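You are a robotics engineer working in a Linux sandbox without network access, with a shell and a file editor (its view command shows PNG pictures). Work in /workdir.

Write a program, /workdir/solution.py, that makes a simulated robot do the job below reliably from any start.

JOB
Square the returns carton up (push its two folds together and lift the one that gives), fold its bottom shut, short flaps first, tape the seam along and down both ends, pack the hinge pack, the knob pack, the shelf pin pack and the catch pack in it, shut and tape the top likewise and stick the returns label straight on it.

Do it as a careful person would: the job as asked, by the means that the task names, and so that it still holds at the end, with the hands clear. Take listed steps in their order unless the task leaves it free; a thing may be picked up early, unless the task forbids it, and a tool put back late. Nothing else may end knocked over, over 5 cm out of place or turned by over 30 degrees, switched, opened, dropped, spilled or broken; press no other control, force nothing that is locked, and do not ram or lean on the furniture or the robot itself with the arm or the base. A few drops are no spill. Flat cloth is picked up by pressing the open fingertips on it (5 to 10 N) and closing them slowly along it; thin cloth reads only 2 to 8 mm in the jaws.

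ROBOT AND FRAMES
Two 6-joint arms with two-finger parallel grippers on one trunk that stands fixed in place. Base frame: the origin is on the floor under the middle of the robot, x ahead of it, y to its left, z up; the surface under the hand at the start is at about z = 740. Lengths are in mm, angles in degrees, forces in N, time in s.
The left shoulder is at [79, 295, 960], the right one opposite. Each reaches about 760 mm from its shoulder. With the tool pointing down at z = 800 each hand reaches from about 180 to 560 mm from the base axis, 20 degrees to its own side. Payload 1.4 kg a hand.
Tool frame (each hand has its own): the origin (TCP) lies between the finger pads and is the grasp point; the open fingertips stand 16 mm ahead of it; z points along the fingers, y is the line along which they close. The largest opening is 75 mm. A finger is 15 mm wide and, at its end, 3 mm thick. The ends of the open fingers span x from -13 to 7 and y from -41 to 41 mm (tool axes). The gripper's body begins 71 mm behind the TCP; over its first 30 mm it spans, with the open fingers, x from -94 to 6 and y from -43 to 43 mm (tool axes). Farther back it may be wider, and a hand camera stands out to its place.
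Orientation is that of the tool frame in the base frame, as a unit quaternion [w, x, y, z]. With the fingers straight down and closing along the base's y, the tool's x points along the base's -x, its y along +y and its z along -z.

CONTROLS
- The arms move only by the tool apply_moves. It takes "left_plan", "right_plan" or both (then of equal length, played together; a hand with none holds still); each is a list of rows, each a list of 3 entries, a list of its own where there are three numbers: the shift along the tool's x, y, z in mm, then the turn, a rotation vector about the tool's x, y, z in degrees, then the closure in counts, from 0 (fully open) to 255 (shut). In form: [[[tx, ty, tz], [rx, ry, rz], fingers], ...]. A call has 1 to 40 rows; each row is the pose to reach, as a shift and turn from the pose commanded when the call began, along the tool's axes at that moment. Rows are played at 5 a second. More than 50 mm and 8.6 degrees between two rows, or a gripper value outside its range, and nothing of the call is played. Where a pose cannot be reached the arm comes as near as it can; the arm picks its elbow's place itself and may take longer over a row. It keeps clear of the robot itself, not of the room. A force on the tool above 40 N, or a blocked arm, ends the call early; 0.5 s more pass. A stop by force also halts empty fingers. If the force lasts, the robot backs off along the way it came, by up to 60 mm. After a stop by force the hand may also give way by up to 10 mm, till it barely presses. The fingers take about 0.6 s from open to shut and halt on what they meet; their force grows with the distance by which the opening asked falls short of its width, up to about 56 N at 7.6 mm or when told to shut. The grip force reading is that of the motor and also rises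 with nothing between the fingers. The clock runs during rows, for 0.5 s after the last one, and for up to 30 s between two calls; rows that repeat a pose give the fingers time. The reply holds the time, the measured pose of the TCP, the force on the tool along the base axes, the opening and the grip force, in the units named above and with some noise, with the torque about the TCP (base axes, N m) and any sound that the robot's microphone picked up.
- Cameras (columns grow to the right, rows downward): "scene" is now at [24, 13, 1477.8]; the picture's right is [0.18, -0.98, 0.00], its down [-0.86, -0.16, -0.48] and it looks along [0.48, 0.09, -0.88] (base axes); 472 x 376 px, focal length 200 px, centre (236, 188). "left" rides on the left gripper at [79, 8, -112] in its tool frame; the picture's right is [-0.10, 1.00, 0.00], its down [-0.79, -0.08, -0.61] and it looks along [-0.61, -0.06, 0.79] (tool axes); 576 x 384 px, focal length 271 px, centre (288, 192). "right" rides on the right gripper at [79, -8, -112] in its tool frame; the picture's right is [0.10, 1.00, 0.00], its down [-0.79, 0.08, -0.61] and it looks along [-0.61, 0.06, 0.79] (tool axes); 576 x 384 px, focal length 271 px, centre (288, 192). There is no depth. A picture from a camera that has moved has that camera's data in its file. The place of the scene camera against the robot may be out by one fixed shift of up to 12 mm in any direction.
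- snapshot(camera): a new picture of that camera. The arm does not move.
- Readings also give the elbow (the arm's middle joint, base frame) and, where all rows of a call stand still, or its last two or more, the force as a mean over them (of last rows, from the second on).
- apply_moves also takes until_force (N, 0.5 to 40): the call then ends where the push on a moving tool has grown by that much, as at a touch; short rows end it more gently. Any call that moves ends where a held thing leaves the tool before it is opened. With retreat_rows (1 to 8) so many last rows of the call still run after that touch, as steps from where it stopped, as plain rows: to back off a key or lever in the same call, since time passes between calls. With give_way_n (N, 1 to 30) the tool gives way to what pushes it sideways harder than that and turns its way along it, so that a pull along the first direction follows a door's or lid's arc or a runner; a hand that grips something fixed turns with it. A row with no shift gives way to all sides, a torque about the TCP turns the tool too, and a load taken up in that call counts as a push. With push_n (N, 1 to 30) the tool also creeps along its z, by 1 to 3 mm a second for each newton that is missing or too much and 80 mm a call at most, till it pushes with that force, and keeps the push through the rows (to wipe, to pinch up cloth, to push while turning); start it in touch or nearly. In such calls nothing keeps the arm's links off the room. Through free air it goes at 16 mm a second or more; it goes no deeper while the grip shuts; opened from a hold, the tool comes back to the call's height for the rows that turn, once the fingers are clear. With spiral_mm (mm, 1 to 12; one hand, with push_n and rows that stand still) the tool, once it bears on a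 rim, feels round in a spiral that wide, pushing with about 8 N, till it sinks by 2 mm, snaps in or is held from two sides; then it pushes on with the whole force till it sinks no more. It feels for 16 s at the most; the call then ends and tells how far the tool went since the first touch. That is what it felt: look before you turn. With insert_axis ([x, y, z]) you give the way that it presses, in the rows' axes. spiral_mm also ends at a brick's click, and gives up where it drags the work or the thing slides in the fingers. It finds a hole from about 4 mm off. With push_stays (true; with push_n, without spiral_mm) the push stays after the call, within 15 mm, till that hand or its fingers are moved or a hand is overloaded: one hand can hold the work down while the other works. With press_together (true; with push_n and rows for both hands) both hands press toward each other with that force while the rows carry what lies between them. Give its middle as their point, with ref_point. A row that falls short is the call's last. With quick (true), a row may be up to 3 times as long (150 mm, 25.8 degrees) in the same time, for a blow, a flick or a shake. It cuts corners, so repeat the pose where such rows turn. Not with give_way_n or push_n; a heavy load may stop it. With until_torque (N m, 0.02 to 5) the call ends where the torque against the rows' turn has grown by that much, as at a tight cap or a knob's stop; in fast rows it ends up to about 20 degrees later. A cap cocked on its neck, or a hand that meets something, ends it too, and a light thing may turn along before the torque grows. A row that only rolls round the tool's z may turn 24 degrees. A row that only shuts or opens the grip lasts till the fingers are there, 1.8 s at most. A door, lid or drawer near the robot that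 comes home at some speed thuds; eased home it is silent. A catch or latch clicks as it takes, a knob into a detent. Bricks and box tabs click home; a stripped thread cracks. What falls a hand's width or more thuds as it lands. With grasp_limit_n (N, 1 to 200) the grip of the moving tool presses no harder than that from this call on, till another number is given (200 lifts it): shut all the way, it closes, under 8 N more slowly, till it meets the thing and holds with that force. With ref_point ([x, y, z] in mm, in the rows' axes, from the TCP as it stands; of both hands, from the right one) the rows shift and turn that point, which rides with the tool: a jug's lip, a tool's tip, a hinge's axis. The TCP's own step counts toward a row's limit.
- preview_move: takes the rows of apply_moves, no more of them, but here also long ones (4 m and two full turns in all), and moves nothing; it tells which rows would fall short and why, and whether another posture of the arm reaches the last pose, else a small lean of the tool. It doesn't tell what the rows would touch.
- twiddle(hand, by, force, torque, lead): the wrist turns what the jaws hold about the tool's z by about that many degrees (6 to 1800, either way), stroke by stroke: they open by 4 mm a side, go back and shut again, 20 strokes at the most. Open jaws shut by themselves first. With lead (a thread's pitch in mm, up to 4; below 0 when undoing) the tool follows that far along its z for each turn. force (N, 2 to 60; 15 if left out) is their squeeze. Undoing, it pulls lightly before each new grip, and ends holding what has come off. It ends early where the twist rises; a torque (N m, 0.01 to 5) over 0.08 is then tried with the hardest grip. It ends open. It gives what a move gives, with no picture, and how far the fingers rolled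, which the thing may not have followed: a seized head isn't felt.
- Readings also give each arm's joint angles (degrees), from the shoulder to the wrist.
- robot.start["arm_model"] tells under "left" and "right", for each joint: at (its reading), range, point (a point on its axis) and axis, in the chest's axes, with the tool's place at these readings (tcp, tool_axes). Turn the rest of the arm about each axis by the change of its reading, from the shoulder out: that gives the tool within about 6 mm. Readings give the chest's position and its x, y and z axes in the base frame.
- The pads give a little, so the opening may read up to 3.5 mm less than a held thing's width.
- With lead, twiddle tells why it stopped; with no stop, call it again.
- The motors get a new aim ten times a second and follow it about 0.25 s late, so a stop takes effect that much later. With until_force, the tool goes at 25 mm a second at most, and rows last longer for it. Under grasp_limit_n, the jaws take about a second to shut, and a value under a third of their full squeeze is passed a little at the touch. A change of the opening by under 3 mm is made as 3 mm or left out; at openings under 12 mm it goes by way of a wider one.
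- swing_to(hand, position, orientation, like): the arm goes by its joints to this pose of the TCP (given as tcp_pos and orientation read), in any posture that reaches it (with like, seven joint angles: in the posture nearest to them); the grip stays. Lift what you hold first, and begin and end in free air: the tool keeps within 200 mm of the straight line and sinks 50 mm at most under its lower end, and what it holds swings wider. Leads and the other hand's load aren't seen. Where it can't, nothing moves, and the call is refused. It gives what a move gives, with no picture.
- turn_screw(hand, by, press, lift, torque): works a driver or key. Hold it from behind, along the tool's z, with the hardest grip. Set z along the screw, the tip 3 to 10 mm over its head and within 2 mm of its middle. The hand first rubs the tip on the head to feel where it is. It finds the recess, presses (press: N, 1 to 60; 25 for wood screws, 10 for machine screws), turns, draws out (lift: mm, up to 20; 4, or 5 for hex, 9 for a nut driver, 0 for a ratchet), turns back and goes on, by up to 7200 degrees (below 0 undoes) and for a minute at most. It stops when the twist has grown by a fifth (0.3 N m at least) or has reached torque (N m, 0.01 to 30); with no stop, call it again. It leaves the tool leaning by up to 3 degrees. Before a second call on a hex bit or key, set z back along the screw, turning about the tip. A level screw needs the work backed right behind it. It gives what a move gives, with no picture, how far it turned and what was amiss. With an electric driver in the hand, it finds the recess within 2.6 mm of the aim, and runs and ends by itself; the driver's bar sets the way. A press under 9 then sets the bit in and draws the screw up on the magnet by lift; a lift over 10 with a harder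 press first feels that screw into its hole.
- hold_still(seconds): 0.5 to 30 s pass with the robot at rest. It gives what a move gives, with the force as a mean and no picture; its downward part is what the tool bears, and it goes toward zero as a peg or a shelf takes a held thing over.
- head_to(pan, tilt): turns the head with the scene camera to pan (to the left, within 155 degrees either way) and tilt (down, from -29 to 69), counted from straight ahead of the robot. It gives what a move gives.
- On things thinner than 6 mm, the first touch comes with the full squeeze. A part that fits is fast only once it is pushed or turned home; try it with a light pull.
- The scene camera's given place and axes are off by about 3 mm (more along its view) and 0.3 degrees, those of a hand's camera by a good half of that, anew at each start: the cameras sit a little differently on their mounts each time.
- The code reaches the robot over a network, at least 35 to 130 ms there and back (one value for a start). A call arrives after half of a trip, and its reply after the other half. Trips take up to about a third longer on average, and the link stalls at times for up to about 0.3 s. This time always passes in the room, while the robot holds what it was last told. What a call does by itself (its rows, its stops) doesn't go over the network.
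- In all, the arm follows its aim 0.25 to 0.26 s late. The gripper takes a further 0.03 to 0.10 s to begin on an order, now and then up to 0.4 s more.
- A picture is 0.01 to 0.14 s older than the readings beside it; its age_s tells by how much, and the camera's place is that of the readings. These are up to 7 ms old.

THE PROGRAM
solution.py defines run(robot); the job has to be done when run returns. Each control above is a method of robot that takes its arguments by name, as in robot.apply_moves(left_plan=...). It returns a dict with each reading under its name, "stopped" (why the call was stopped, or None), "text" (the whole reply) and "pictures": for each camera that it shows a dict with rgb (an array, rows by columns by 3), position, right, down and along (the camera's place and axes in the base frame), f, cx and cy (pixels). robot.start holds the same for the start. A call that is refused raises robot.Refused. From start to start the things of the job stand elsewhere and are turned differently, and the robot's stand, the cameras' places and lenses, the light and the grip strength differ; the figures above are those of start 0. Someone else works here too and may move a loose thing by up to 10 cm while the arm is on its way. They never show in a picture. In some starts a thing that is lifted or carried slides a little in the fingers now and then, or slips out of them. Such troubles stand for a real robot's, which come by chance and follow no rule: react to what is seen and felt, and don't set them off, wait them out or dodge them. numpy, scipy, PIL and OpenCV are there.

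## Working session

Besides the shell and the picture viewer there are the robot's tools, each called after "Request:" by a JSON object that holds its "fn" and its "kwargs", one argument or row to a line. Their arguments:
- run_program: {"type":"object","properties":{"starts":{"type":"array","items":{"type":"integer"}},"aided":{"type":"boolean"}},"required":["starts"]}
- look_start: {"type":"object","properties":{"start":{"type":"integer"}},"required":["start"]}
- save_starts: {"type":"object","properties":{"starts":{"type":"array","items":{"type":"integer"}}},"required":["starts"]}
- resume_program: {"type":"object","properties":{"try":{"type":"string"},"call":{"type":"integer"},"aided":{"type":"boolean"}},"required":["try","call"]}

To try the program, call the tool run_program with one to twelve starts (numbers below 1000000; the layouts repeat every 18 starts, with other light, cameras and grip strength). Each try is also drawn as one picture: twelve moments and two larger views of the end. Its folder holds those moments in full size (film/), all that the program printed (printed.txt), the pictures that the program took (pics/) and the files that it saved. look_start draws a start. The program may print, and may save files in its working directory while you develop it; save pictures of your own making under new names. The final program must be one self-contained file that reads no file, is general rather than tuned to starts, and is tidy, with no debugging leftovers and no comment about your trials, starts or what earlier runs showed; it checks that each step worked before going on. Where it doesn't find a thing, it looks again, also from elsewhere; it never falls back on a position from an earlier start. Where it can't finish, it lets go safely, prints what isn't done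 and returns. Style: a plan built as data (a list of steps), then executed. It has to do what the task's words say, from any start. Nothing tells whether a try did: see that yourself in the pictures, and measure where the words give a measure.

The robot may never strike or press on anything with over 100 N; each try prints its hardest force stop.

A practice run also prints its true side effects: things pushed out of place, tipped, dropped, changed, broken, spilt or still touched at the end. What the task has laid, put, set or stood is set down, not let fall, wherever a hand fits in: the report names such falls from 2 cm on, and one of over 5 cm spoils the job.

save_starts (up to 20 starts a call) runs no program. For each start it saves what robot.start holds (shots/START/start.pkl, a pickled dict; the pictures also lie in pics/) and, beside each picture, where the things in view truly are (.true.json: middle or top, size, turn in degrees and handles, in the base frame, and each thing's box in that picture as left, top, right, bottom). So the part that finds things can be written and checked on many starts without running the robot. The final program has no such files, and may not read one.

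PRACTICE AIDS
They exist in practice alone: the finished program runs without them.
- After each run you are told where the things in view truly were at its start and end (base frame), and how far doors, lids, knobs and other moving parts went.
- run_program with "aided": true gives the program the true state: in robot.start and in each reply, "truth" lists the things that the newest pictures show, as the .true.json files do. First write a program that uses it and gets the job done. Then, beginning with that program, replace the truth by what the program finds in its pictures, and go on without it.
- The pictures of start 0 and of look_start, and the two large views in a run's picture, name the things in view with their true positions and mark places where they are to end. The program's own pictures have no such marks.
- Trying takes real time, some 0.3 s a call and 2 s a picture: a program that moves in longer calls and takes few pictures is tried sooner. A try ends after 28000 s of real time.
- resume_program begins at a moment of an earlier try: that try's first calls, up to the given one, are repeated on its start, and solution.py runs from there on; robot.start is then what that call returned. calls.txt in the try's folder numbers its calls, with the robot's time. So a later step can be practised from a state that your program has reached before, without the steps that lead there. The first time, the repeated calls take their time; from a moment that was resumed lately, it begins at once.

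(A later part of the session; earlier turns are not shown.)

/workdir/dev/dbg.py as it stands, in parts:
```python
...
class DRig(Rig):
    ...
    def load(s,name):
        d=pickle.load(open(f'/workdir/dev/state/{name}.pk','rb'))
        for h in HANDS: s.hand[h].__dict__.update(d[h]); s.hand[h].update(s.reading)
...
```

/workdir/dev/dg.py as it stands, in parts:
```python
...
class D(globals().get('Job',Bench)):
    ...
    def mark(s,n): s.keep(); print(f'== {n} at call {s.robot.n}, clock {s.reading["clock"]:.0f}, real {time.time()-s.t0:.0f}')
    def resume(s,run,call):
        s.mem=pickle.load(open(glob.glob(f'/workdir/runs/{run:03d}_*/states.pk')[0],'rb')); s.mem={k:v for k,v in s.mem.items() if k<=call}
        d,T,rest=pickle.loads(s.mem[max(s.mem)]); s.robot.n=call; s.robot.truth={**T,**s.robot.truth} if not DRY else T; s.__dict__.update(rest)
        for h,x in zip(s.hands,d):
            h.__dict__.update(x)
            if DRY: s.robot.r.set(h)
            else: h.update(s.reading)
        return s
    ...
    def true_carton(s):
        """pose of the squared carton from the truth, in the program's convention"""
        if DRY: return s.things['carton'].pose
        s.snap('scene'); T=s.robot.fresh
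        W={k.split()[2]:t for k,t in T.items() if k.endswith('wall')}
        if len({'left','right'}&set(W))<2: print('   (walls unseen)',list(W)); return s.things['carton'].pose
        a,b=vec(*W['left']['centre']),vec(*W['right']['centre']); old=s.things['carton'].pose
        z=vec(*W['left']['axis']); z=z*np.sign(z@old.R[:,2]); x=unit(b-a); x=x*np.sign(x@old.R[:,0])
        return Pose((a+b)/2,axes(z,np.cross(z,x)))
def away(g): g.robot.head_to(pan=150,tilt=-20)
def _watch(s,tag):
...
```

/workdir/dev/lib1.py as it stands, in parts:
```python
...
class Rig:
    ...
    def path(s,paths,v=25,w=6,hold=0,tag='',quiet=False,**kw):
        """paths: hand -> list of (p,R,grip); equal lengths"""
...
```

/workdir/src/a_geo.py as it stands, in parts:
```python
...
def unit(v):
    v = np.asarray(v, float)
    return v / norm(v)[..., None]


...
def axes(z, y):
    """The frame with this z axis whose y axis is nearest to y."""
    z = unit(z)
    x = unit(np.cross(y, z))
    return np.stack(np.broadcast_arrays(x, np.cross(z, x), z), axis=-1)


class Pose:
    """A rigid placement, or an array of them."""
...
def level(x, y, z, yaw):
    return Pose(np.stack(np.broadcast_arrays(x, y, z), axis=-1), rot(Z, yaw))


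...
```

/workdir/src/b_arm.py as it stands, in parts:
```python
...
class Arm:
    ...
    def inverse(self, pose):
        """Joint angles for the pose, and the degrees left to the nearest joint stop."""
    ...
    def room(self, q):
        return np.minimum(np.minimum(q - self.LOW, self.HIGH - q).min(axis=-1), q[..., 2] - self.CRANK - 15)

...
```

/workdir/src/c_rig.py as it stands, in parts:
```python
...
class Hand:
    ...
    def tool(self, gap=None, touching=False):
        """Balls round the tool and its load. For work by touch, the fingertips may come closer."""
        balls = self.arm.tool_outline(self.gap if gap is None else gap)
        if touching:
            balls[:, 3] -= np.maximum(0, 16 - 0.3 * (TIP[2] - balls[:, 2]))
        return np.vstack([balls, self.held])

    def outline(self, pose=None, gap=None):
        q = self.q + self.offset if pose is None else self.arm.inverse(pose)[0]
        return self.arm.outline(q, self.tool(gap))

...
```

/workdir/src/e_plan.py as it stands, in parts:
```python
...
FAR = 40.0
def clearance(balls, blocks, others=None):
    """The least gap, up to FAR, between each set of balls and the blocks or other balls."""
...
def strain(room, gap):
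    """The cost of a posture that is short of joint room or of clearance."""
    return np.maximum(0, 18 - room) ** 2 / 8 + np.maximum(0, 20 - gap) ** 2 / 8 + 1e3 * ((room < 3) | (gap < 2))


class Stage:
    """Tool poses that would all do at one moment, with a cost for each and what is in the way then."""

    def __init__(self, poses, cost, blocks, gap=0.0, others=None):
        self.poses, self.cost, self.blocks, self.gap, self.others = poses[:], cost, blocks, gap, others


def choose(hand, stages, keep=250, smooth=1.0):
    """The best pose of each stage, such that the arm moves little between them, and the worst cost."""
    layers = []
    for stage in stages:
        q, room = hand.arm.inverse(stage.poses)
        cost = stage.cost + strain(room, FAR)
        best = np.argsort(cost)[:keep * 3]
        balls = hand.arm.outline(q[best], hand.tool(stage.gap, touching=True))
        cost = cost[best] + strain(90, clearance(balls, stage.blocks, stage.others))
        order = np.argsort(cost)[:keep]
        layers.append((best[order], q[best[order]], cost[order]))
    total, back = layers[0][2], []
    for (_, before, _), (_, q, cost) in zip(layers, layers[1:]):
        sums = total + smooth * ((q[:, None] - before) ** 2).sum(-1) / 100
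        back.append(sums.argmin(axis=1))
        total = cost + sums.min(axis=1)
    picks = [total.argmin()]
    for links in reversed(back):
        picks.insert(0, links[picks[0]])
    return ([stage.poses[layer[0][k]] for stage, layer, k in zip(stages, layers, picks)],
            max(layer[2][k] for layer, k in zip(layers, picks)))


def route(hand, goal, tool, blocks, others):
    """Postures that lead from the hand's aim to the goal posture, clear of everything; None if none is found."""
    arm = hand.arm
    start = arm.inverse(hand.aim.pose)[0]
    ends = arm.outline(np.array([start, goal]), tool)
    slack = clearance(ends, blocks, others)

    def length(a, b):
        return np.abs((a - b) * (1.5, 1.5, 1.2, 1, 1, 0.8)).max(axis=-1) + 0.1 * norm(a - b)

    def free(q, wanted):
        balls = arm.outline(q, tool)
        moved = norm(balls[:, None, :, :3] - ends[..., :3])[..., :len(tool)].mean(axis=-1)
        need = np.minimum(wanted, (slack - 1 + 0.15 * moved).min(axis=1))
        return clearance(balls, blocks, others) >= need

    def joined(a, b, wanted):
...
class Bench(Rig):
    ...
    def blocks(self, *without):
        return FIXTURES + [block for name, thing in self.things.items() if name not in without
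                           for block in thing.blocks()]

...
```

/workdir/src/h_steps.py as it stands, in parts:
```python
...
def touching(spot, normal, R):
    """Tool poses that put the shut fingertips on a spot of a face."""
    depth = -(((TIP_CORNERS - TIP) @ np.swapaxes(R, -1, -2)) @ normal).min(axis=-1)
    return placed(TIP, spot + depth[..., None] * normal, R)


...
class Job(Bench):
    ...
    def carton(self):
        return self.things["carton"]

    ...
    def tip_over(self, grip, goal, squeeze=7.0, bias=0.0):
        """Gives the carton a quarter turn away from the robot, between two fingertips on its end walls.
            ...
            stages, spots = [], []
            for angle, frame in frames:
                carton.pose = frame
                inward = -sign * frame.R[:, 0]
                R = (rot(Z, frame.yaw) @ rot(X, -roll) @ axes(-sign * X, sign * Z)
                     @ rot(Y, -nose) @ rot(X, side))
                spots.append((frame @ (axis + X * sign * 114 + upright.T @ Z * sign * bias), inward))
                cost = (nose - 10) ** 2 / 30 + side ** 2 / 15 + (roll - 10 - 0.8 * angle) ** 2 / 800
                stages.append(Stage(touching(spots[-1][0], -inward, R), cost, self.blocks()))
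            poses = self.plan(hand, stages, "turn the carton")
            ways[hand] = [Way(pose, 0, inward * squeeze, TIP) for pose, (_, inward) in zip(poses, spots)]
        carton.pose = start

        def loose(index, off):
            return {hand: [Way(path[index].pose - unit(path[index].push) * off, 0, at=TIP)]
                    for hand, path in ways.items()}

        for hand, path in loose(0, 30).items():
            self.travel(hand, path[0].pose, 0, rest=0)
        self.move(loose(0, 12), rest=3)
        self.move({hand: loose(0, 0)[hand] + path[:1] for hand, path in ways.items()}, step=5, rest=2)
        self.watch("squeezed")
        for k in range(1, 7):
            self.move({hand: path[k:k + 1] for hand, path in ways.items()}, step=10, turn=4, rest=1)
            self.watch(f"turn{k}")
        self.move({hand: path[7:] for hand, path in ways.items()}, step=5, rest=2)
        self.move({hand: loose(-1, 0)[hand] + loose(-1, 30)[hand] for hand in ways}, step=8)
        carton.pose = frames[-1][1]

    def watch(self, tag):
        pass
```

View /workdir/runs/039_start5/film.png

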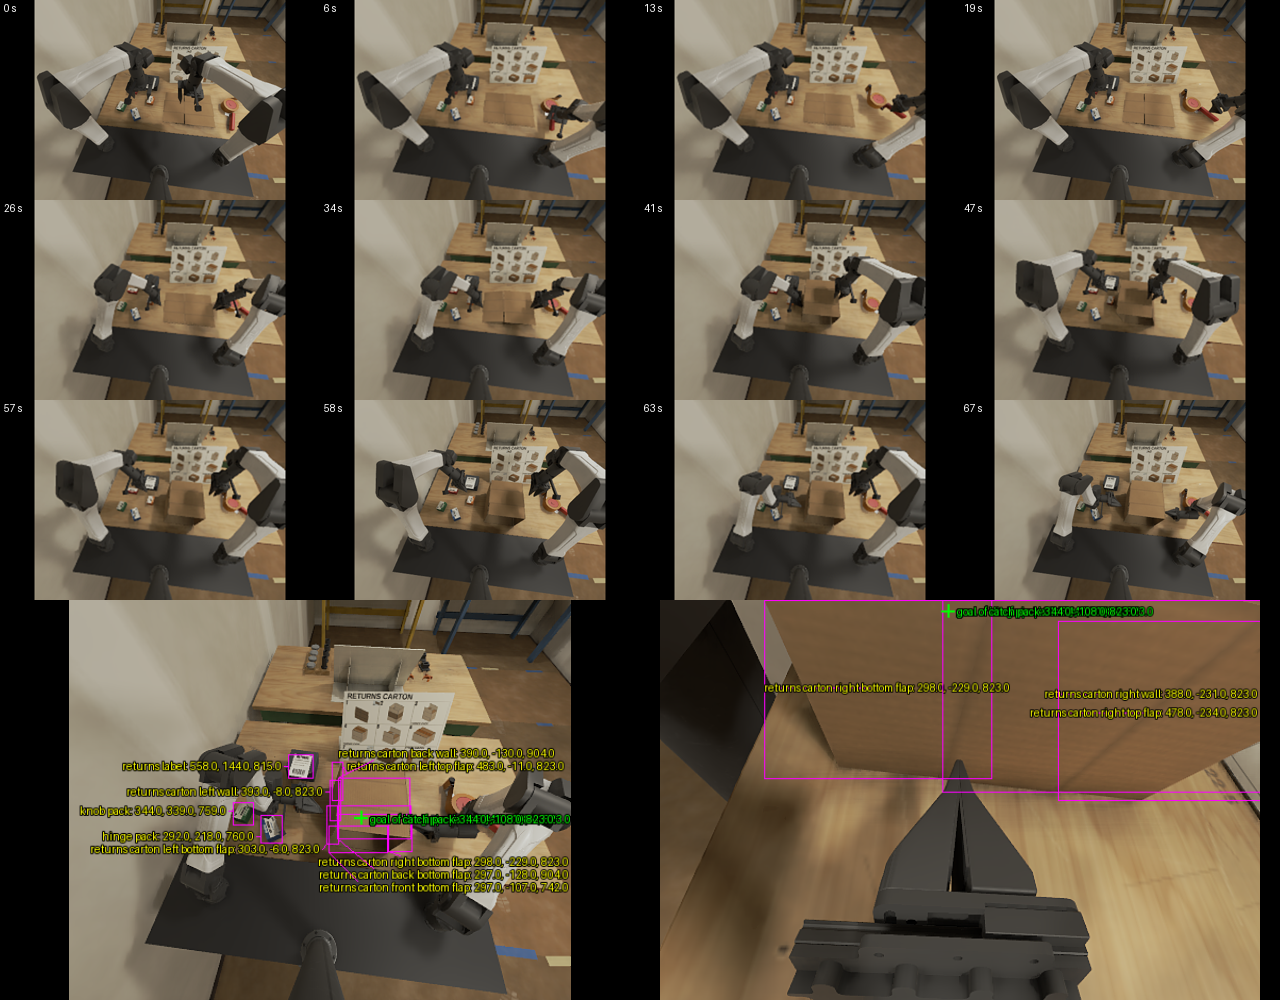

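```bash
cd /workdir; python3 - <<'E'
p='src/e_plan.py'; s=open(p).read()
s=s.replace('''    """Tool poses that would all do at one moment, with a cost for each and what is in the way then."""

    def __init__(self, poses, cost, blocks, gap=0.0, others=None):
        self.poses, self.cost, self.blocks, self.gap, self.others = poses[:], cost, blocks, gap, others
''','''    """Tool poses that would all do at one moment, with a cost for each and what is in the way then.

    The hand must also have room when it is moved by each of the shifts."""

    def __init__(self, poses, cost, blocks, gap=0.0, others=None, shifts=()):
        self.poses, self.cost, self.blocks, self.gap, self.others = poses[:], cost, blocks, gap, others
        self.shifts = [np.zeros(3), *shifts]
''')
s=s.replace('''        q, room = hand.arm.inverse(stage.poses)
        cost = stage.cost + strain(room, FAR)
        best = np.argsort(cost)[:keep * 3]
        balls = hand.arm.outline(q[best], hand.tool(stage.gap, touching=True))
        cost = cost[best] + strain(90, clearance(balls, stage.blocks, stage.others))
        order = np.argsort(cost)[:keep]
        layers.append((best[order], q[best[order]], cost[order]))
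''','''        q, room = map(np.array, zip(*[hand.arm.inverse(stage.poses + shift) for shift in stage.shifts]))
        cost = stage.cost + strain(room.min(axis=0), FAR)
        best = np.argsort(cost)[:keep * 3]
        balls = hand.arm.outline(q[:, best], hand.tool(stage.gap, touching=True))
        cost = cost[best] + strain(90, clearance(balls, stage.blocks, stage.others).min(axis=0))
        order = np.argsort(cost)[:keep]
        layers.append((best[order], q[0, best[order]], cost[order]))
''')
s=s.replace('''    slack = clearance(ends, blocks, others)
''','''    slack = clearance(ends, blocks, others)
    if slack[1] < 1 or arm.room(goal) < 1:
        return None
''')
s=s.replace("np.maximum(0, 20 - gap) ** 2 / 8","np.maximum(0, 16 - gap) ** 2 / 4")
open(p,'w').write(s)
p='src/h_steps.py'; s=open(p).read()
s=s.replace("stages.append(Stage(touching(spots[-1][0], -inward, R), cost, self.blocks()))","""stages.append(Stage(touching(spots[-1][0], -inward, R), cost, self.blocks(),
                                    shifts=[-25 * inward] * (frame is frames[0][1] or frame is frames[-1][1])))""").replace("loose(0, 30)","loose(0, 25)").replace("loose(-1, 30)","loose(-1, 25)")
open(p,'w').write(s)
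p='dev/dg.py'; s=open(p).read()
a=s.index("        if len({'left','right'}&set(W))<2"); b=s.index("def away")
s=s[:a]+'''        old=s.things['carton'].pose; out=[]
        for k,t in W.items():
            c,z=vec(*t['centre']),unit(vec(*t['axis'])); e=unit(vec(*t['pivot'])-c)
            if k=='back': u=e; m=c-82*rot(z,180-t['now'])@u
            else: d=e if k=='left' else -e; u=rot(z,-t['now'])@d; m=c+(112 if k=='left' else -112)*u
            out.append((m,u,z))
        if not out: print('   (walls unseen)'); return old
        m,x,z=np.mean(out,axis=0)
        if {'left','right'}<=set(W): x=vec(*W['right']['centre'])-vec(*W['left']['centre'])
        z=z*np.sign(z@old.R[:,2]+1e-6); x=x*np.sign(x@old.R[:,0])
        return Pose(m,axes(z,np.cross(z,x)))
'''+s[b:]
open(p,'w').write(s)
E
cat > solution.py <<'E'
import sys; sys.path.insert(0,'/workdir/dev')
from dg import *
def run(robot):
    g=D(robot,5).resume(39,22); g.things['gun'].pose=level(431,-538,769,45)
    g.carton.pose=g.true_carton(); g.watch('start')
    g.tip_over((-32,8),level(390,-120,874,-90),bias=4); g.watch('rel'); g.mark('stood')
    away(g)
E
time ./dr
```

```text
  plan l turn the carton: cost 7 room 19 22 19 21 21 16 16 16 clear 16 16 16 16 16 16 16 16
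  plan r turn the carton: cost 1123 room 17 16 16 18 18 18 18 18 clear 7 16 16 16 16 16 16 16Traceback (most recent call last):
  File "/workdir/./dr", line 24, in <module>
    os.chdir(tempfile.mkdtemp()); solution.run(Dry(int(sys.argv[1]) if len(sys.argv)>1 else 5))
                                  ~~~~~~~~~~~~^^^^^^^^^^^^^^^^^^^^^^^^^^^^^^^^^^^^^^^^^^^^^^^^^
  File "/workdir/solution.py", line 6, in run
    g.tip_over((-32,8),level(390,-120,874,-90),bias=4); g.watch('rel'); g.mark('stood')
    ~~~~~~~~~~^^^^^^^^^^^^^^^^^^^^^^^^^^^^^^^^^^^^^^^^
  File "/workdir/src/h_steps.py", line 132, in tip_over
    poses = self.plan(hand, stages, "turn the carton")
  File "/workdir/dev/dg.py", line 62, in plan
    if cost>=1e3: raise Failure(f"the {hand.name} hand has no room to {what}")
                  ^^^^^^^^^^^^^^^^^^^^^^^^^^^^^^^^^^^^^^^^^^^^^^^^^^^^^^^^^^^^
a_geo.Failure: the right hand has no room to turn the carton

real	0m3.393s
user	0m3.341s
sys	0m0.188s
```

```bash
cd /workdir/dev; cat orth18.py; cat > orth18.py <<'E'
import pickle,cv2,numpy as np
ims=[]; s=.25
a,b=np.meshgrid(np.arange(600,-1000,-1/s),np.arange(1100,100,-1/s)); G=np.stack([b,a,a*0+740],-1)
for n in range(18):
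    P=pickle.load(open(f'/workdir/shots/{n}/start.pkl','rb'))['pictures']['scene']
    q=(G-P['position'])@np.column_stack([P['right'],P['down'],P['along']])
    o=cv2.remap(P['rgb'],(P['f']*q[...,0]/q[...,2]+P['cx']-.5).astype('f4'),(P['f']*q[...,1]/q[...,2]+P['cy']-.5).astype('f4'),cv2.INTER_CUBIC)[:,:,::-1].copy()
    for y in range(-900,600,100):
        for x in range(200,1100,100): cv2.circle(o,(int((600-y)*s),int((1100-x)*s)),1 if y%300 else 2,(255,255,0) if y else (0,0,255),-1)
    cv2.putText(o,str(n),(3,20),0,.6,(0,255,255),2); ims.append(o)
ims+=[o*0]*2
cv2.imwrite('/workdir/v/o.png',np.vstack([np.hstack(ims[i:i+4]) for i in range(0,20,4)]))
E
python3 orth18.py
```

```text
import pickle,numpy as np,cv2
ims=[]; s=.29
for n in range(18):
    P=pickle.load(open(f'/workdir/shots/{n}/start.pkl','rb'))['pictures']['scene']
    yy,xx=np.meshgrid(np.arange(600,-780,-1/s),np.arange(900,100,-1/s))
    W=np.stack([xx,yy,xx*0+740],-1)-P['position']; c=W@np.column_stack([P['right'],P['down'],P['along']])
    uv=(c[...,:2]/c[...,2:]*P['f']+[P['cx']-.5,P['cy']-.5]).astype(np.float32)
    im=cv2.remap(P['rgb'][:,:,::-1],uv[...,0],uv[...,1],cv2.INTER_CUBIC)
    for x in (200,400,600,800): cv2.line(im,(0,int((900-x)*s)),(999,int((900-x)*s)),(255,255,0))
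    for y in (-600,-300,0,300): cv2.line(im,(int((600-y)*s),0),(int((600-y)*s),999),(255,255,0))
    cv2.putText(im,str(n),(3,20),0,.6,(0,0,255),2); ims.append(im)
ims+=[ims[0]*0]*2
cv2.imwrite('/workdir/v/lay.png',np.vstack([np.hstack(ims[i:i+4]) for i in range(0,20,4)]))
```

View /workdir/v/o.png

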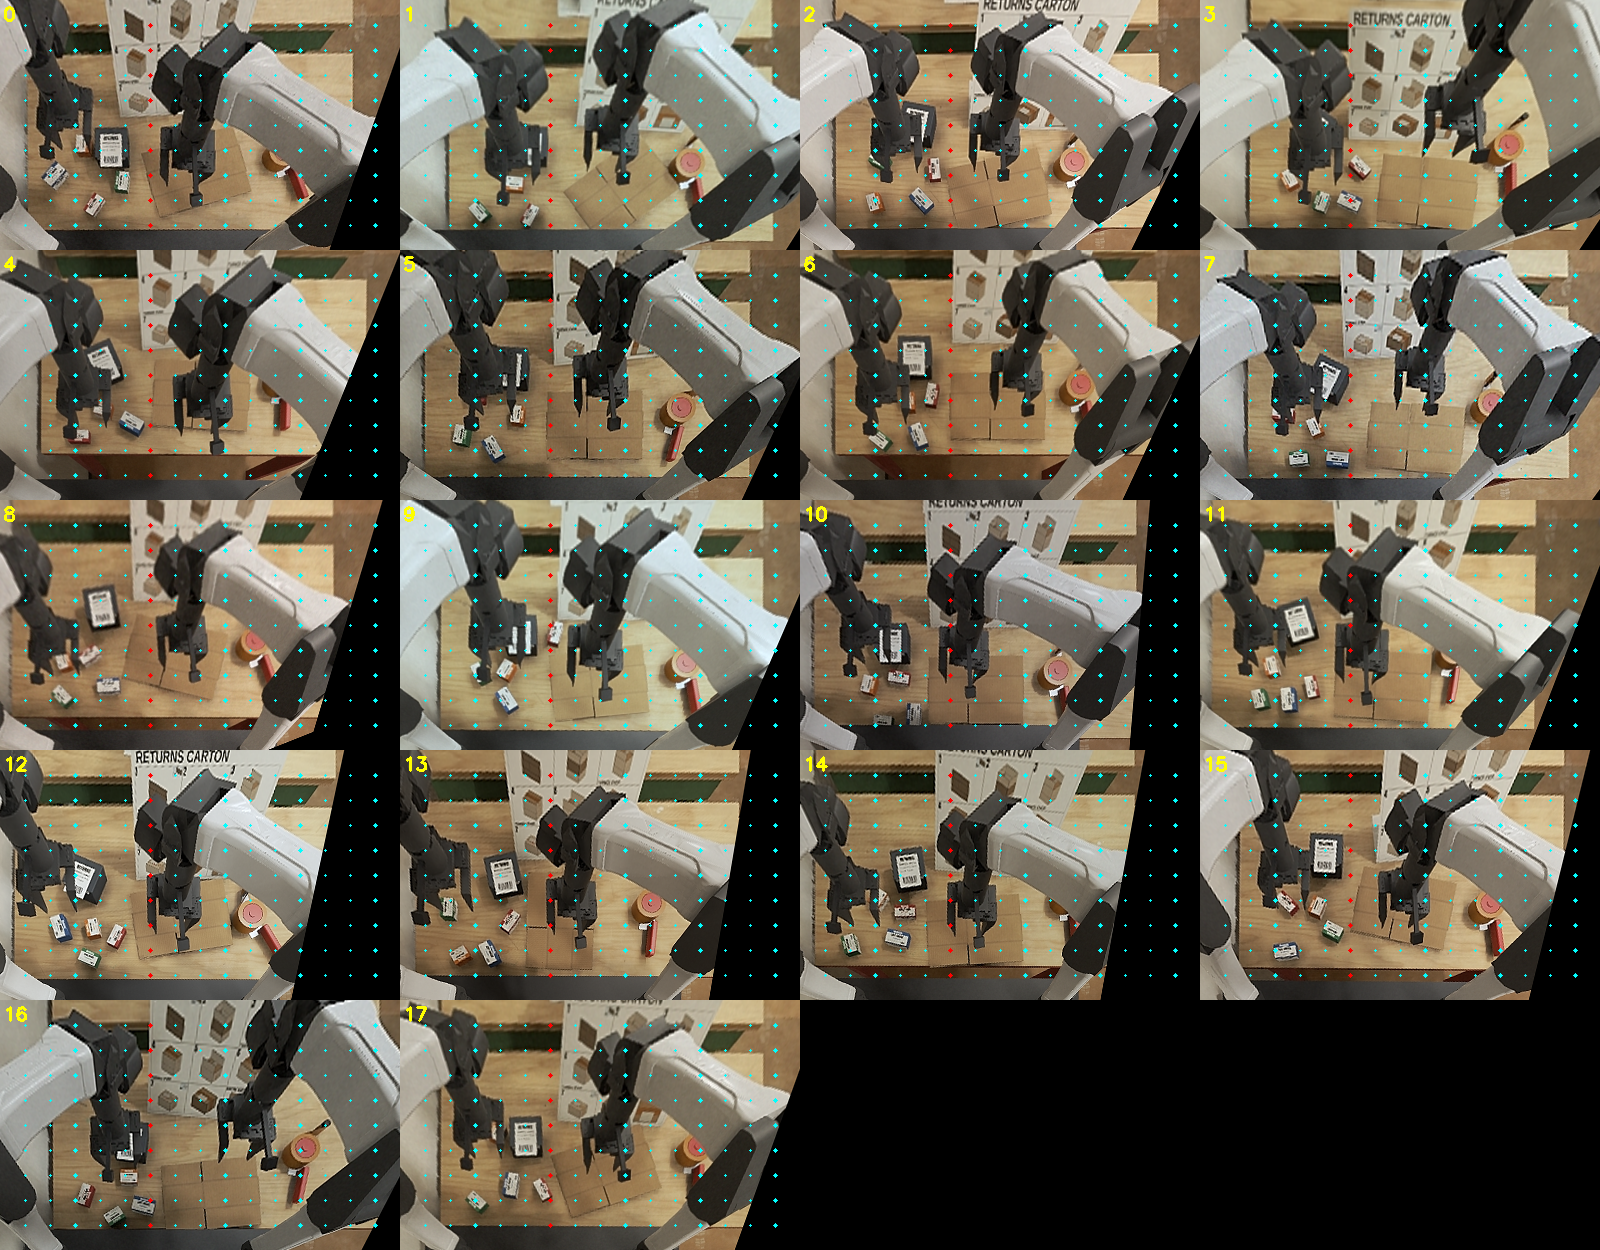

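```bash
cd /workdir; ls; wc -l src/* dev/*.py; cat solution.py; cat src/a_geo.py src/b_arm.py
```

```text
dev
dr
lg
pics
runs
shots
solution.py
src
start0
v
      0 src/__pycache__
    169 src/a_geo.py
    104 src/b_arm.py
    137 src/c_rig.py
     63 src/d_things.py
    144 src/e_plan.py
    153 src/h_steps.py
     82 dev/ba.py
     58 dev/ba1.py
     40 dev/ba2.py
     48 dev/base0.py
    304 dev/core.py
     68 dev/dbg.py
    106 dev/dg.py
     17 dev/dry.py
     29 dev/fitfk.py
     33 dev/fitk.py
     15 dev/gunm.py
     26 dev/lay.py
     81 dev/lib1.py
     14 dev/m.py
     12 dev/orth18.py
     32 dev/outl.py
     78 dev/shape.py
     23 dev/srch1.py
     20 dev/srch2.py
     33 dev/srch3.py
     16 dev/srch4.py
     15 dev/srch5.py
     73 dev/st.py
     11 dev/why.py
   2004 total
import sys; sys.path.insert(0,'/workdir/dev')
from dg import *
def run(robot):
    g=D(robot,5).resume(39,22); g.things['gun'].pose=level(431,-538,769,45)
    g.carton.pose=g.true_carton(); g.watch('start')
    g.tip_over((-32,8),level(390,-120,874,-90),bias=4); g.watch('rel'); g.mark('stood')
    away(g)
import itertools
import math
import re

import cv2
import numpy as np
from scipy import ndimage, optimize
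from scipy.spatial.transform import Rotation

X, Y, Z = np.eye(3)
HANDS = ("left", "right")


class Failure(Exception):
    """A step cannot be completed."""


# ---------------------------------------------------------------- geometry

def vec(*a):
    return np.array(a, float)


def norm(v):
    return np.linalg.norm(v, axis=-1)


def unit(v):
    v = np.asarray(v, float)
    return v / norm(v)[..., None]


def sind(a):
    return np.sin(np.radians(a))


def cosd(a):
    return np.cos(np.radians(a))


def atan2d(y, x):
    return np.degrees(np.arctan2(y, x))


def wrap(a, period=360.0):
    return (a + period / 2) % period - period / 2


def heading(v):
    return atan2d(v[..., 1], v[..., 0])


def line(a, b, count):
    return np.linspace(np.array(a, float), np.array(b, float), count)


def grid(*ranges):
    """All combinations of the values, as one array for each range."""
    return np.array(list(itertools.product(*ranges)), float).T


def rot(axis, deg):
    x, y, z = unit(axis)
    k = np.array([[0, -z, y], [z, 0, -x], [-y, x, 0]])
    a = np.radians(np.asarray(deg, float))[..., None, None]
    return np.eye(3) + np.sin(a) * k + (1 - np.cos(a)) * (k @ k)


def spin(R, v):
    return (R @ np.asarray(v, float)[..., None])[..., 0]


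def rotvec(R):
    return np.degrees(Rotation.from_matrix(R).as_rotvec())


def from_rotvec(v):
    return Rotation.from_rotvec(np.radians(v)).as_matrix()


def axes(z, y):
    """The frame with this z axis whose y axis is nearest to y."""
    z = unit(z)
    x = unit(np.cross(y, z))
    return np.stack(np.broadcast_arrays(x, np.cross(z, x), z), axis=-1)


class Pose:
    """A rigid placement, or an array of them."""

    def __init__(self, p=(0, 0, 0), R=np.eye(3)):
        self.p, self.R = np.array(p, float), np.array(R, float)

    def __matmul__(self, other):
        if isinstance(other, Pose):
            return Pose(self @ other.p, self.R @ other.R)
        if self.R.ndim == 2:
            return np.asarray(other, float) @ self.R.T + self.p
        return spin(self.R, other) + self.p

    def __add__(self, shift):
        return Pose(self.p + shift, self.R)

    def __sub__(self, shift):
        return Pose(self.p - shift, self.R)

    def __getitem__(self, index):
        shape = np.broadcast_shapes(self.p.shape[:-1], self.R.shape[:-2])
        return Pose(np.broadcast_to(self.p, shape + (3,))[index], np.broadcast_to(self.R, shape + (3, 3))[index])

    @property
    def yaw(self):
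        return heading(self.R[..., 0])

    def inv(self):
        back = np.swapaxes(self.R, -1, -2)
        return Pose(-spin(back, self.p), back)

    def turned(self, axis, deg, about):
        R = rot(axis, deg)
        return Pose(about + spin(R, self.p - about), R @ self.R)

    def toward(self, other, part, point=(0, 0, 0)):
        """Part of the way to the other pose; the given point of the frame goes straight."""
        R = self.R @ from_rotvec(rotvec(self.R.T @ other.R) * part)
        return placed(point, (self @ point) * (1 - part) + (other @ point) * part, R)

    def distance(self, other):
        return norm(self.p - other.p), norm(rotvec(self.R.T @ other.R))


def placed(point, where, R):
    """The pose with orientation R that has its own point at where."""
    return Pose(np.asarray(where, float) - spin(R, point), R)


def level(x, y, z, yaw):
    return Pose(np.stack(np.broadcast_arrays(x, y, z), axis=-1), rot(Z, yaw))


def carried(pose, balls):
    """Balls (x, y, z, radius) that are given in the frame of the pose, or of each of many."""
    points = balls[:, :3] @ np.swapaxes(pose.R, -1, -2) + pose.p[..., None, :]
    return np.concatenate([points, np.broadcast_to(balls[:, 3:], points.shape[:-1] + (1,))], axis=-1)


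def apart(a, b):
    """The gap between two sets of balls; a may be an array of sets."""
    square = (a[..., :3] ** 2).sum(-1)[..., None] + (b[:, :3] ** 2).sum(-1) - 2 * a[..., :3] @ b[:, :3].T
    return (np.sqrt(np.maximum(square, 0)) - a[..., 3:] - b[:, 3]).min(axis=(-1, -2))


class Block:
    """An oriented box."""

    def __init__(self, pose, size):
        self.pose, self.half = pose, np.array(size, float) / 2

    def gaps(self, balls):
        d = np.abs(self.pose.inv() @ balls[..., :3]) - self.half
        return norm(np.maximum(d, 0)) + np.minimum(d.max(axis=-1), 0) - balls[..., 3]

    def balls(self, spacing=25.0):
        """Points that fill the box, in the frame that its pose is given in."""
        points = grid(*[np.linspace(-h, h, 1 + math.ceil(2 * h / spacing)) for h in self.half]).T
        return np.column_stack([self.pose @ points, np.zeros(len(points))])


DOWN = axes(-Z, Y)
from a_geo import *


# ---------------------------------------------------------------- the arms

TIP = vec(-1, 0, 16)
NOSE = vec(7, 0, 16)


def finger_outline():
    """Points on the edges of one finger, whose pad lies in the plane y = 0."""
    levels = [(16, -8, 7, 3), (0, -25, 8, 7), (-20, -45, 9, 14), (-35, -66, 10, 22), (-48, -95, 10, 30),
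              (-66, -95, 10, 30)]
    points = []
    for a, b in zip(levels, levels[1:]):
        for z, back, front, thick in line(a, b, 3)[:2]:
            for x in np.linspace(back, front, 2 + int((front - back) / 30)):
                points += [(x, 0, z, 0), (x, thick, z, 0)]
    return np.array(points)


FINGER = finger_outline()
GRIPPER = np.array([(x, y, -78, 8) for x in np.linspace(-86, -2, 5) for y in np.linspace(-37, 37, 4)]
                   + [(-44, 0, z, 30) for z in (-105, -125, -145, -166)] + [(-82, 0, -98, 14)]
                   + [(x, 0, -123, 5) for x in (0, 15, 30, 45, 60)], float)


class Arm:
    """Closed-form kinematics of one arm. Joint angles are in degrees; arrays of postures are allowed."""
    LOW = vec(-148, -88, 2, -88, 2, -118)
    HIGH = vec(173, 118, 175, 88, 178, 118)
    HUB, UPPER, FORE, CRANK, WRIST = 19.9, 264.1, 252.3, 13.82, 74.0
    TOOL = vec(43.95, 0, 166.3)
    STIFFNESS = vec(200, 350, 280, 20, 15, 12) * 1000 * math.pi / 180

    def __init__(self, hand):
        self.side = 1 if hand == "right" else -1
        self.base = vec(60, -300 * self.side, 959.6)

    def joints(self, q):
        """Shoulder, elbow, wrist pitch joint and wrist centre."""
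        out = rot(Z, self.side * q[..., 0])[..., 0]
        pitch = np.cumsum(q[..., 1:4], axis=-1) - (0, self.CRANK, 0)
        points = [self.base + out * self.HUB]
        for k, length in enumerate((self.UPPER, self.FORE, self.WRIST)):
            points.append(points[-1] + length * (out * sind(pitch[..., k, None]) + Z * cosd(pitch[..., k, None])))
        return points

    def forward(self, q):
        s = self.side
        R = (rot(Z, s * q[..., 0]) @ rot(Y, q[..., 1:4].sum(-1) - 180) @ rot(X, s * (90 - q[..., 4]))
             @ DOWN @ rot(Z, s * q[..., 5]))
        return Pose(self.joints(q)[3] + R @ self.TOOL, R)

    def inverse(self, pose):
        """Joint angles for the pose, and the degrees left to the nearest joint stop."""
        s = self.side
        w = pose.p - pose.R @ self.TOOL - self.base
        swing = heading(w)
        R = rot(Z, -swing) @ pose.R
        yaw = np.degrees(np.arcsin(np.clip(R[..., 1, 2], -1, 1)))
        pitch = atan2d(R[..., 0, 2], R[..., 2, 2]) % 360
        r = norm(w[..., :2]) - self.HUB - self.WRIST * sind(pitch)
        z = w[..., 2] - self.WRIST * cosd(pitch)
        c = (r * r + z * z - self.UPPER ** 2 - self.FORE ** 2) / (2 * self.UPPER * self.FORE)
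        bend = np.degrees(np.arccos(np.clip(c, -1, 1)))
        upper = atan2d(r, z) - atan2d(self.FORE * sind(bend), self.UPPER + self.FORE * cosd(bend))
        elbow = bend + self.CRANK
        q = np.stack([s * swing, upper, elbow, pitch - upper - elbow, 90 - s * yaw,
                      s * atan2d(R[..., 1, 0], R[..., 1, 1])], axis=-1)
        return q, self.room(q) - 200 * np.maximum(0, c - 1)

    def room(self, q):
        return np.minimum(np.minimum(q - self.LOW, self.HIGH - q).min(axis=-1), q[..., 2] - self.CRANK - 15)

    def jacobian(self, q, point):
        """Shift of the point (rows 0 to 2) and turn (rows 3 to 5) for a radian of each joint."""
        s = self.side
        shoulder, elbow, wrist, centre = self.joints(q)
        swing = rot(Z, s * q[0])
        pitch = swing @ Y
        yaw = -s * swing @ rot(Y, q[1] + q[2] + q[3] - 180) @ X
        turns = np.array([s * Z, pitch, pitch, pitch, yaw, s * self.forward(q).R[:, 2]])
        pivots = np.array([self.base, shoulder, elbow, wrist, centre, centre])
        return np.vstack([np.cross(turns, point - pivots).T, turns.T])

    def lead(self, q, point, force):
        """The joint angles by which the aim must lead for the point to exert this force."""
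        return self.jacobian(q, point)[:3].T @ force / self.STIFFNESS

    def tool_outline(self, gap):
        finger = FINGER + (0, gap / 2, 0, 0)
        return np.vstack([finger, finger * (1, -1, 1, 1), GRIPPER, [(82, -8 * self.side, -120, 17)]])

    def outline(self, q, tool):
        """Balls that cover the arm's links, after those that ride with the tool."""
        shoulder, elbow, wrist, centre = self.joints(q)
        back = np.cross(rot(Z, self.side * q[..., 0])[..., 1], centre - wrist) / -self.WRIST
        points = np.concatenate([line(shoulder, elbow, 6)[2:], line(elbow, wrist, 8)[1:],
                                 line(wrist + 30 * back, centre + 65 * back, 3), [centre + 35 * back]])
        points = np.moveaxis(points, 0, -2)
        radii = np.broadcast_to(np.r_[[45] * 4, np.linspace(44, 35, 7), [38] * 3, 32], points.shape[:-1])
        links = np.concatenate([points, radii[..., None]], axis=-1)
        return np.concatenate([carried(self.forward(q), tool), links], axis=-2)wc: src/__pycache__: Is a directory
```

```bash
cd /workdir; cat src/c_rig.py src/d_things.py
```

```text
from b_arm import *


# ---------------------------------------------------------------- moving the hands

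class Way:
    """A waypoint: tool pose, finger gap, and a force to exert at a point of the tool."""

    def __init__(self, pose=None, gap=None, push=(0, 0, 0), at=(0, 0, 0)):
        self.pose, self.gap = pose, gap
        self.push, self.at = np.array(push, float), np.array(at, float)


class Hand:
    """One arm's readings and command, its joint offsets, and what it holds."""

    def __init__(self, name, reading):
        self.name = name
        self.arm = Arm(name)
        self.offset = np.zeros(6)
        self.held = np.zeros((0, 4))
        self.weight, self.weight_at = 0.0, np.zeros(3)
        self.update(reading)
        self.sent = self.arm.forward(self.q)
        self.aim = Way(self.pose(), 0.0 if self.squeeze > 3 else self.gap)

    def update(self, reading):
        self.q = np.delete(np.array(reading[self.name + "_joint angles"], float), 2)
        self.gap = reading[self.name + "_finger_gap"]
        self.squeeze = reading[self.name + "_finger_force"]
        self.force = np.array(reading[self.name + "_contact_force"], float)

    def pose(self):
        return self.arm.forward(self.q + self.offset)

    def tool(self, gap=None, touching=False):
        """Balls round the tool and its load. For work by touch, the fingertips may come closer."""
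        balls = self.arm.tool_outline(self.gap if gap is None else gap)
        if touching:
            balls[:, 3] -= np.maximum(0, 16 - 0.3 * (TIP[2] - balls[:, 2]))
        return np.vstack([balls, self.held])

    def outline(self, pose=None, gap=None):
        q = self.q + self.offset if pose is None else self.arm.inverse(pose)[0]
        return self.arm.outline(q, self.tool(gap))

    def command(self, way):
        """The pose that the motors have to aim at for the waypoint, with the push and the load's sag."""
        q = self.arm.inverse(way.pose)[0]
        lead = self.arm.lead(q, way.pose @ way.at, way.push)
        lead += self.arm.lead(q, way.pose @ self.weight_at, Z * self.weight)
        return self.arm.forward(np.clip(q - self.offset + lead, Arm.LOW + 0.5, Arm.HIGH - 0.5))


class Rig:
    """Moves the hands through true poses, allowing for joint offsets and soft joints."""

    def __init__(self, robot):
        self.robot = robot
        self.reading = robot.start
        self.left, self.right = self.hands = [Hand(name, robot.start) for name in HANDS]

    def take(self, reading):
        self.reading = reading
        for hand in self.hands:
            hand.update(reading)
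        return reading

    def other(self, hand):
        return self.right if hand is self.left else self.left

    def go(self, hand, *ways, **options):
        return self.move({hand: ways}, **options)

    def move(self, paths, step=30.0, turn=7.0, rest=0, **options):
        """Plays one list of waypoints for each hand given, all equally long. False if it was stopped."""
        last = {hand: hand.aim for hand in paths}
        rows = {hand: [] for hand in paths}
        for stage in zip(*paths.values()):
            goal, count = {}, 1
            for hand, way in zip(paths, stage):
                a, way = last[hand], way if isinstance(way, Way) else Way(way)
                at = way.at if way.at.any() or not a.push.any() else a.at
                goal[hand] = b = Way(a.pose if way.pose is None else way.pose,
                                     a.gap if way.gap is None else way.gap, way.push, at)
                shift, angle = a.pose.distance(b.pose)
                shift = max(shift, norm(a.pose @ at - b.pose @ at)) + 2.5 * norm(b.push - a.push)
                count = max(count, math.ceil(shift / step - 1e-6), math.ceil(angle / turn - 1e-6))
            for hand in paths:
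                a, b = last[hand], goal[hand]
                rows[hand] += [Way(a.pose.toward(b.pose, part, b.at), b.gap, a.push + (b.push - a.push) * part, b.at)
                               for part in np.arange(1, count + 1) / count]
            last = goal
        return self.play({hand: ways + ways[-1:] * rest for hand, ways in rows.items()}, options)

    def play(self, rows, options):
        queue, before = [], {hand: hand.sent for hand in rows}
        for ways in zip(*rows.values()):
            poses = {hand: hand.command(way) for hand, way in zip(rows, ways)}
            sizes = [before[hand].distance(poses[hand]) for hand in rows]
            count = max(1, max(math.ceil(max(shift / 48, angle / 8.3)) for shift, angle in sizes))
            queue += [{hand: (before[hand].toward(poses[hand], k / count), way) for hand, way in zip(rows, ways)}
                      for k in range(1, count + 1)]
            before = poses
        while queue:
            count = 1
            while count < min(40, len(queue)) and all(
                    hand.sent.distance(queue[count][hand][0])[1] < 160 for hand in rows):
                count += 1
            part, queue = queue[:count], queue[count:]
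            plans = {}
            for hand in rows:
                steps = [(hand.sent.inv() @ row[hand][0], row[hand][1].gap) for row in part]
                plans[hand.name + "_plan"] = [[pose.p.tolist(), rotvec(pose.R).tolist(), 255 * (1 - gap / 75)]
                                              for pose, gap in steps]
            self.take(self.robot.apply_moves(**plans, **options))
            if self.reading["stopped"] or "out of reach" in self.reading["text"]:
                self.halted(part)
                return False
            for hand in rows:
                hand.sent, hand.aim = part[-1][hand]
        return True

    def halted(self, rows):
        """After a stop the command is the measured pose, or lies on the path as far as the tool got."""
        text = self.reading["stopped"] or self.reading["text"]
        found = re.search(r"row (\d+)", text)
        rows = rows[:int(found.group(1))] if found else rows
        for hand in rows[0]:
            now = hand.arm.forward(hand.q)
            path = [(hand.sent, hand.aim)] + [row[hand] for row in rows]
            tries = [(a[0].toward(b[0], part), a[1], b[1], part)
                     for a, b in list(zip(path, path[1:]))[-6:] for part in np.linspace(0, 1, 11)]
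            sent, a, b, part = min(tries, key=lambda t: np.dot(t[0].distance(now), (1, 2)))
            hand.sent, hand.aim = sent, Way(a.pose.toward(b.pose, part), b.gap, b.push, b.at)
            if "now the measured" in text:
                hand.sent, hand.aim = now, Way(hand.pose(), b.gap)
from c_rig import *


# ---------------------------------------------------------------- the things of the job

TABLE = 740.0
FIXTURES = [Block(Pose((600, 0, TABLE - 50)), (1000, 2400, 100)),
            Block(Pose((30, 0, 885)), (250, 810, 30)),
            Block(Pose((15, 5, 1200)), (100, 100, 640))]


class Thing:
    """A rigid thing: its pose, and boxes (middle, size) in its own frame."""

    def __init__(self, pose, boxes):
        self.pose, self.boxes = pose, boxes

    def blocks(self, pose=None):
        return [Block((pose or self.pose) @ Pose(middle), size) for middle, size in self.boxes]

    def balls(self, pose):
        return np.vstack([block.balls() for block in self.blocks(pose)])


class Gun(Thing):
    """x runs from the handle to the roller, and z is up while the gun lies on its side plate."""
    ROLLER, ROLLER_RADIUS = vec(141, -50.5, 0), 12.0
    HEIGHT, WEIGHT, BALANCE = 29.0, 5.0, vec(10, -5, 0)

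    def __init__(self, pose):
        super().__init__(pose, [((-90, -18.5, 0), (129, 22, 34)), ((36, 9, 0), (109, 72, 58)),
                                ((36, 9, 0), (72, 109, 58)), ((108, -22, 0), (36, 50, 58)),
                                ((141, -45, 0), (24, 35, 58))])


class Carton:
    """x runs along the seam, z toward the upper end; the origin is midway between the walls."""
    LENGTH, WIDTH, HEIGHT, FLAP = 228.0, 168.0, 106.0, 81.0
    SHORT, LONG = 0, 1

    def __init__(self, pose):
        self.pose = pose
        self.flat = False
        self.angles = {key: 0.0 for key in itertools.product((1, -1), (self.SHORT, self.LONG), (1, -1))}

    def flap(self, end, kind, side, angle):
        """A flap's frame: the origin is mid-hinge on its outer face, x runs out along it, z is its normal."""
        out = (X, Y)[kind] * side
        along = Z * end * cosd(angle) - out * sind(angle)
        normal = out * cosd(angle) + Z * end * sind(angle)
        hinge = out * (112, 82)[kind] + Z * end * (49, 53)[kind]
        return self.pose @ Pose(hinge + 2 * normal, np.column_stack([along, np.cross(normal, along), normal]))

    def fold(self, kind, angle, end=1):
        self.angles.update({(end, kind, side): angle for side in (1, -1)})

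    def blocks(self):
        if self.flat:
            return [Block(self.pose, (382, 268, 12))]
        walls = [Block(self.pose @ Pose(middle * side), size) for side in (1, -1)
                 for middle, size in ((82 * Y, (228, 4, 106)), (112 * X, (4, 168, 98)))]
        return walls + [Block(self.flap(*key, angle) @ Pose((self.FLAP / 2, 0, -2)),
                              (self.FLAP, (150, 216)[key[1]], 4)) for key, angle in self.angles.items()]
```

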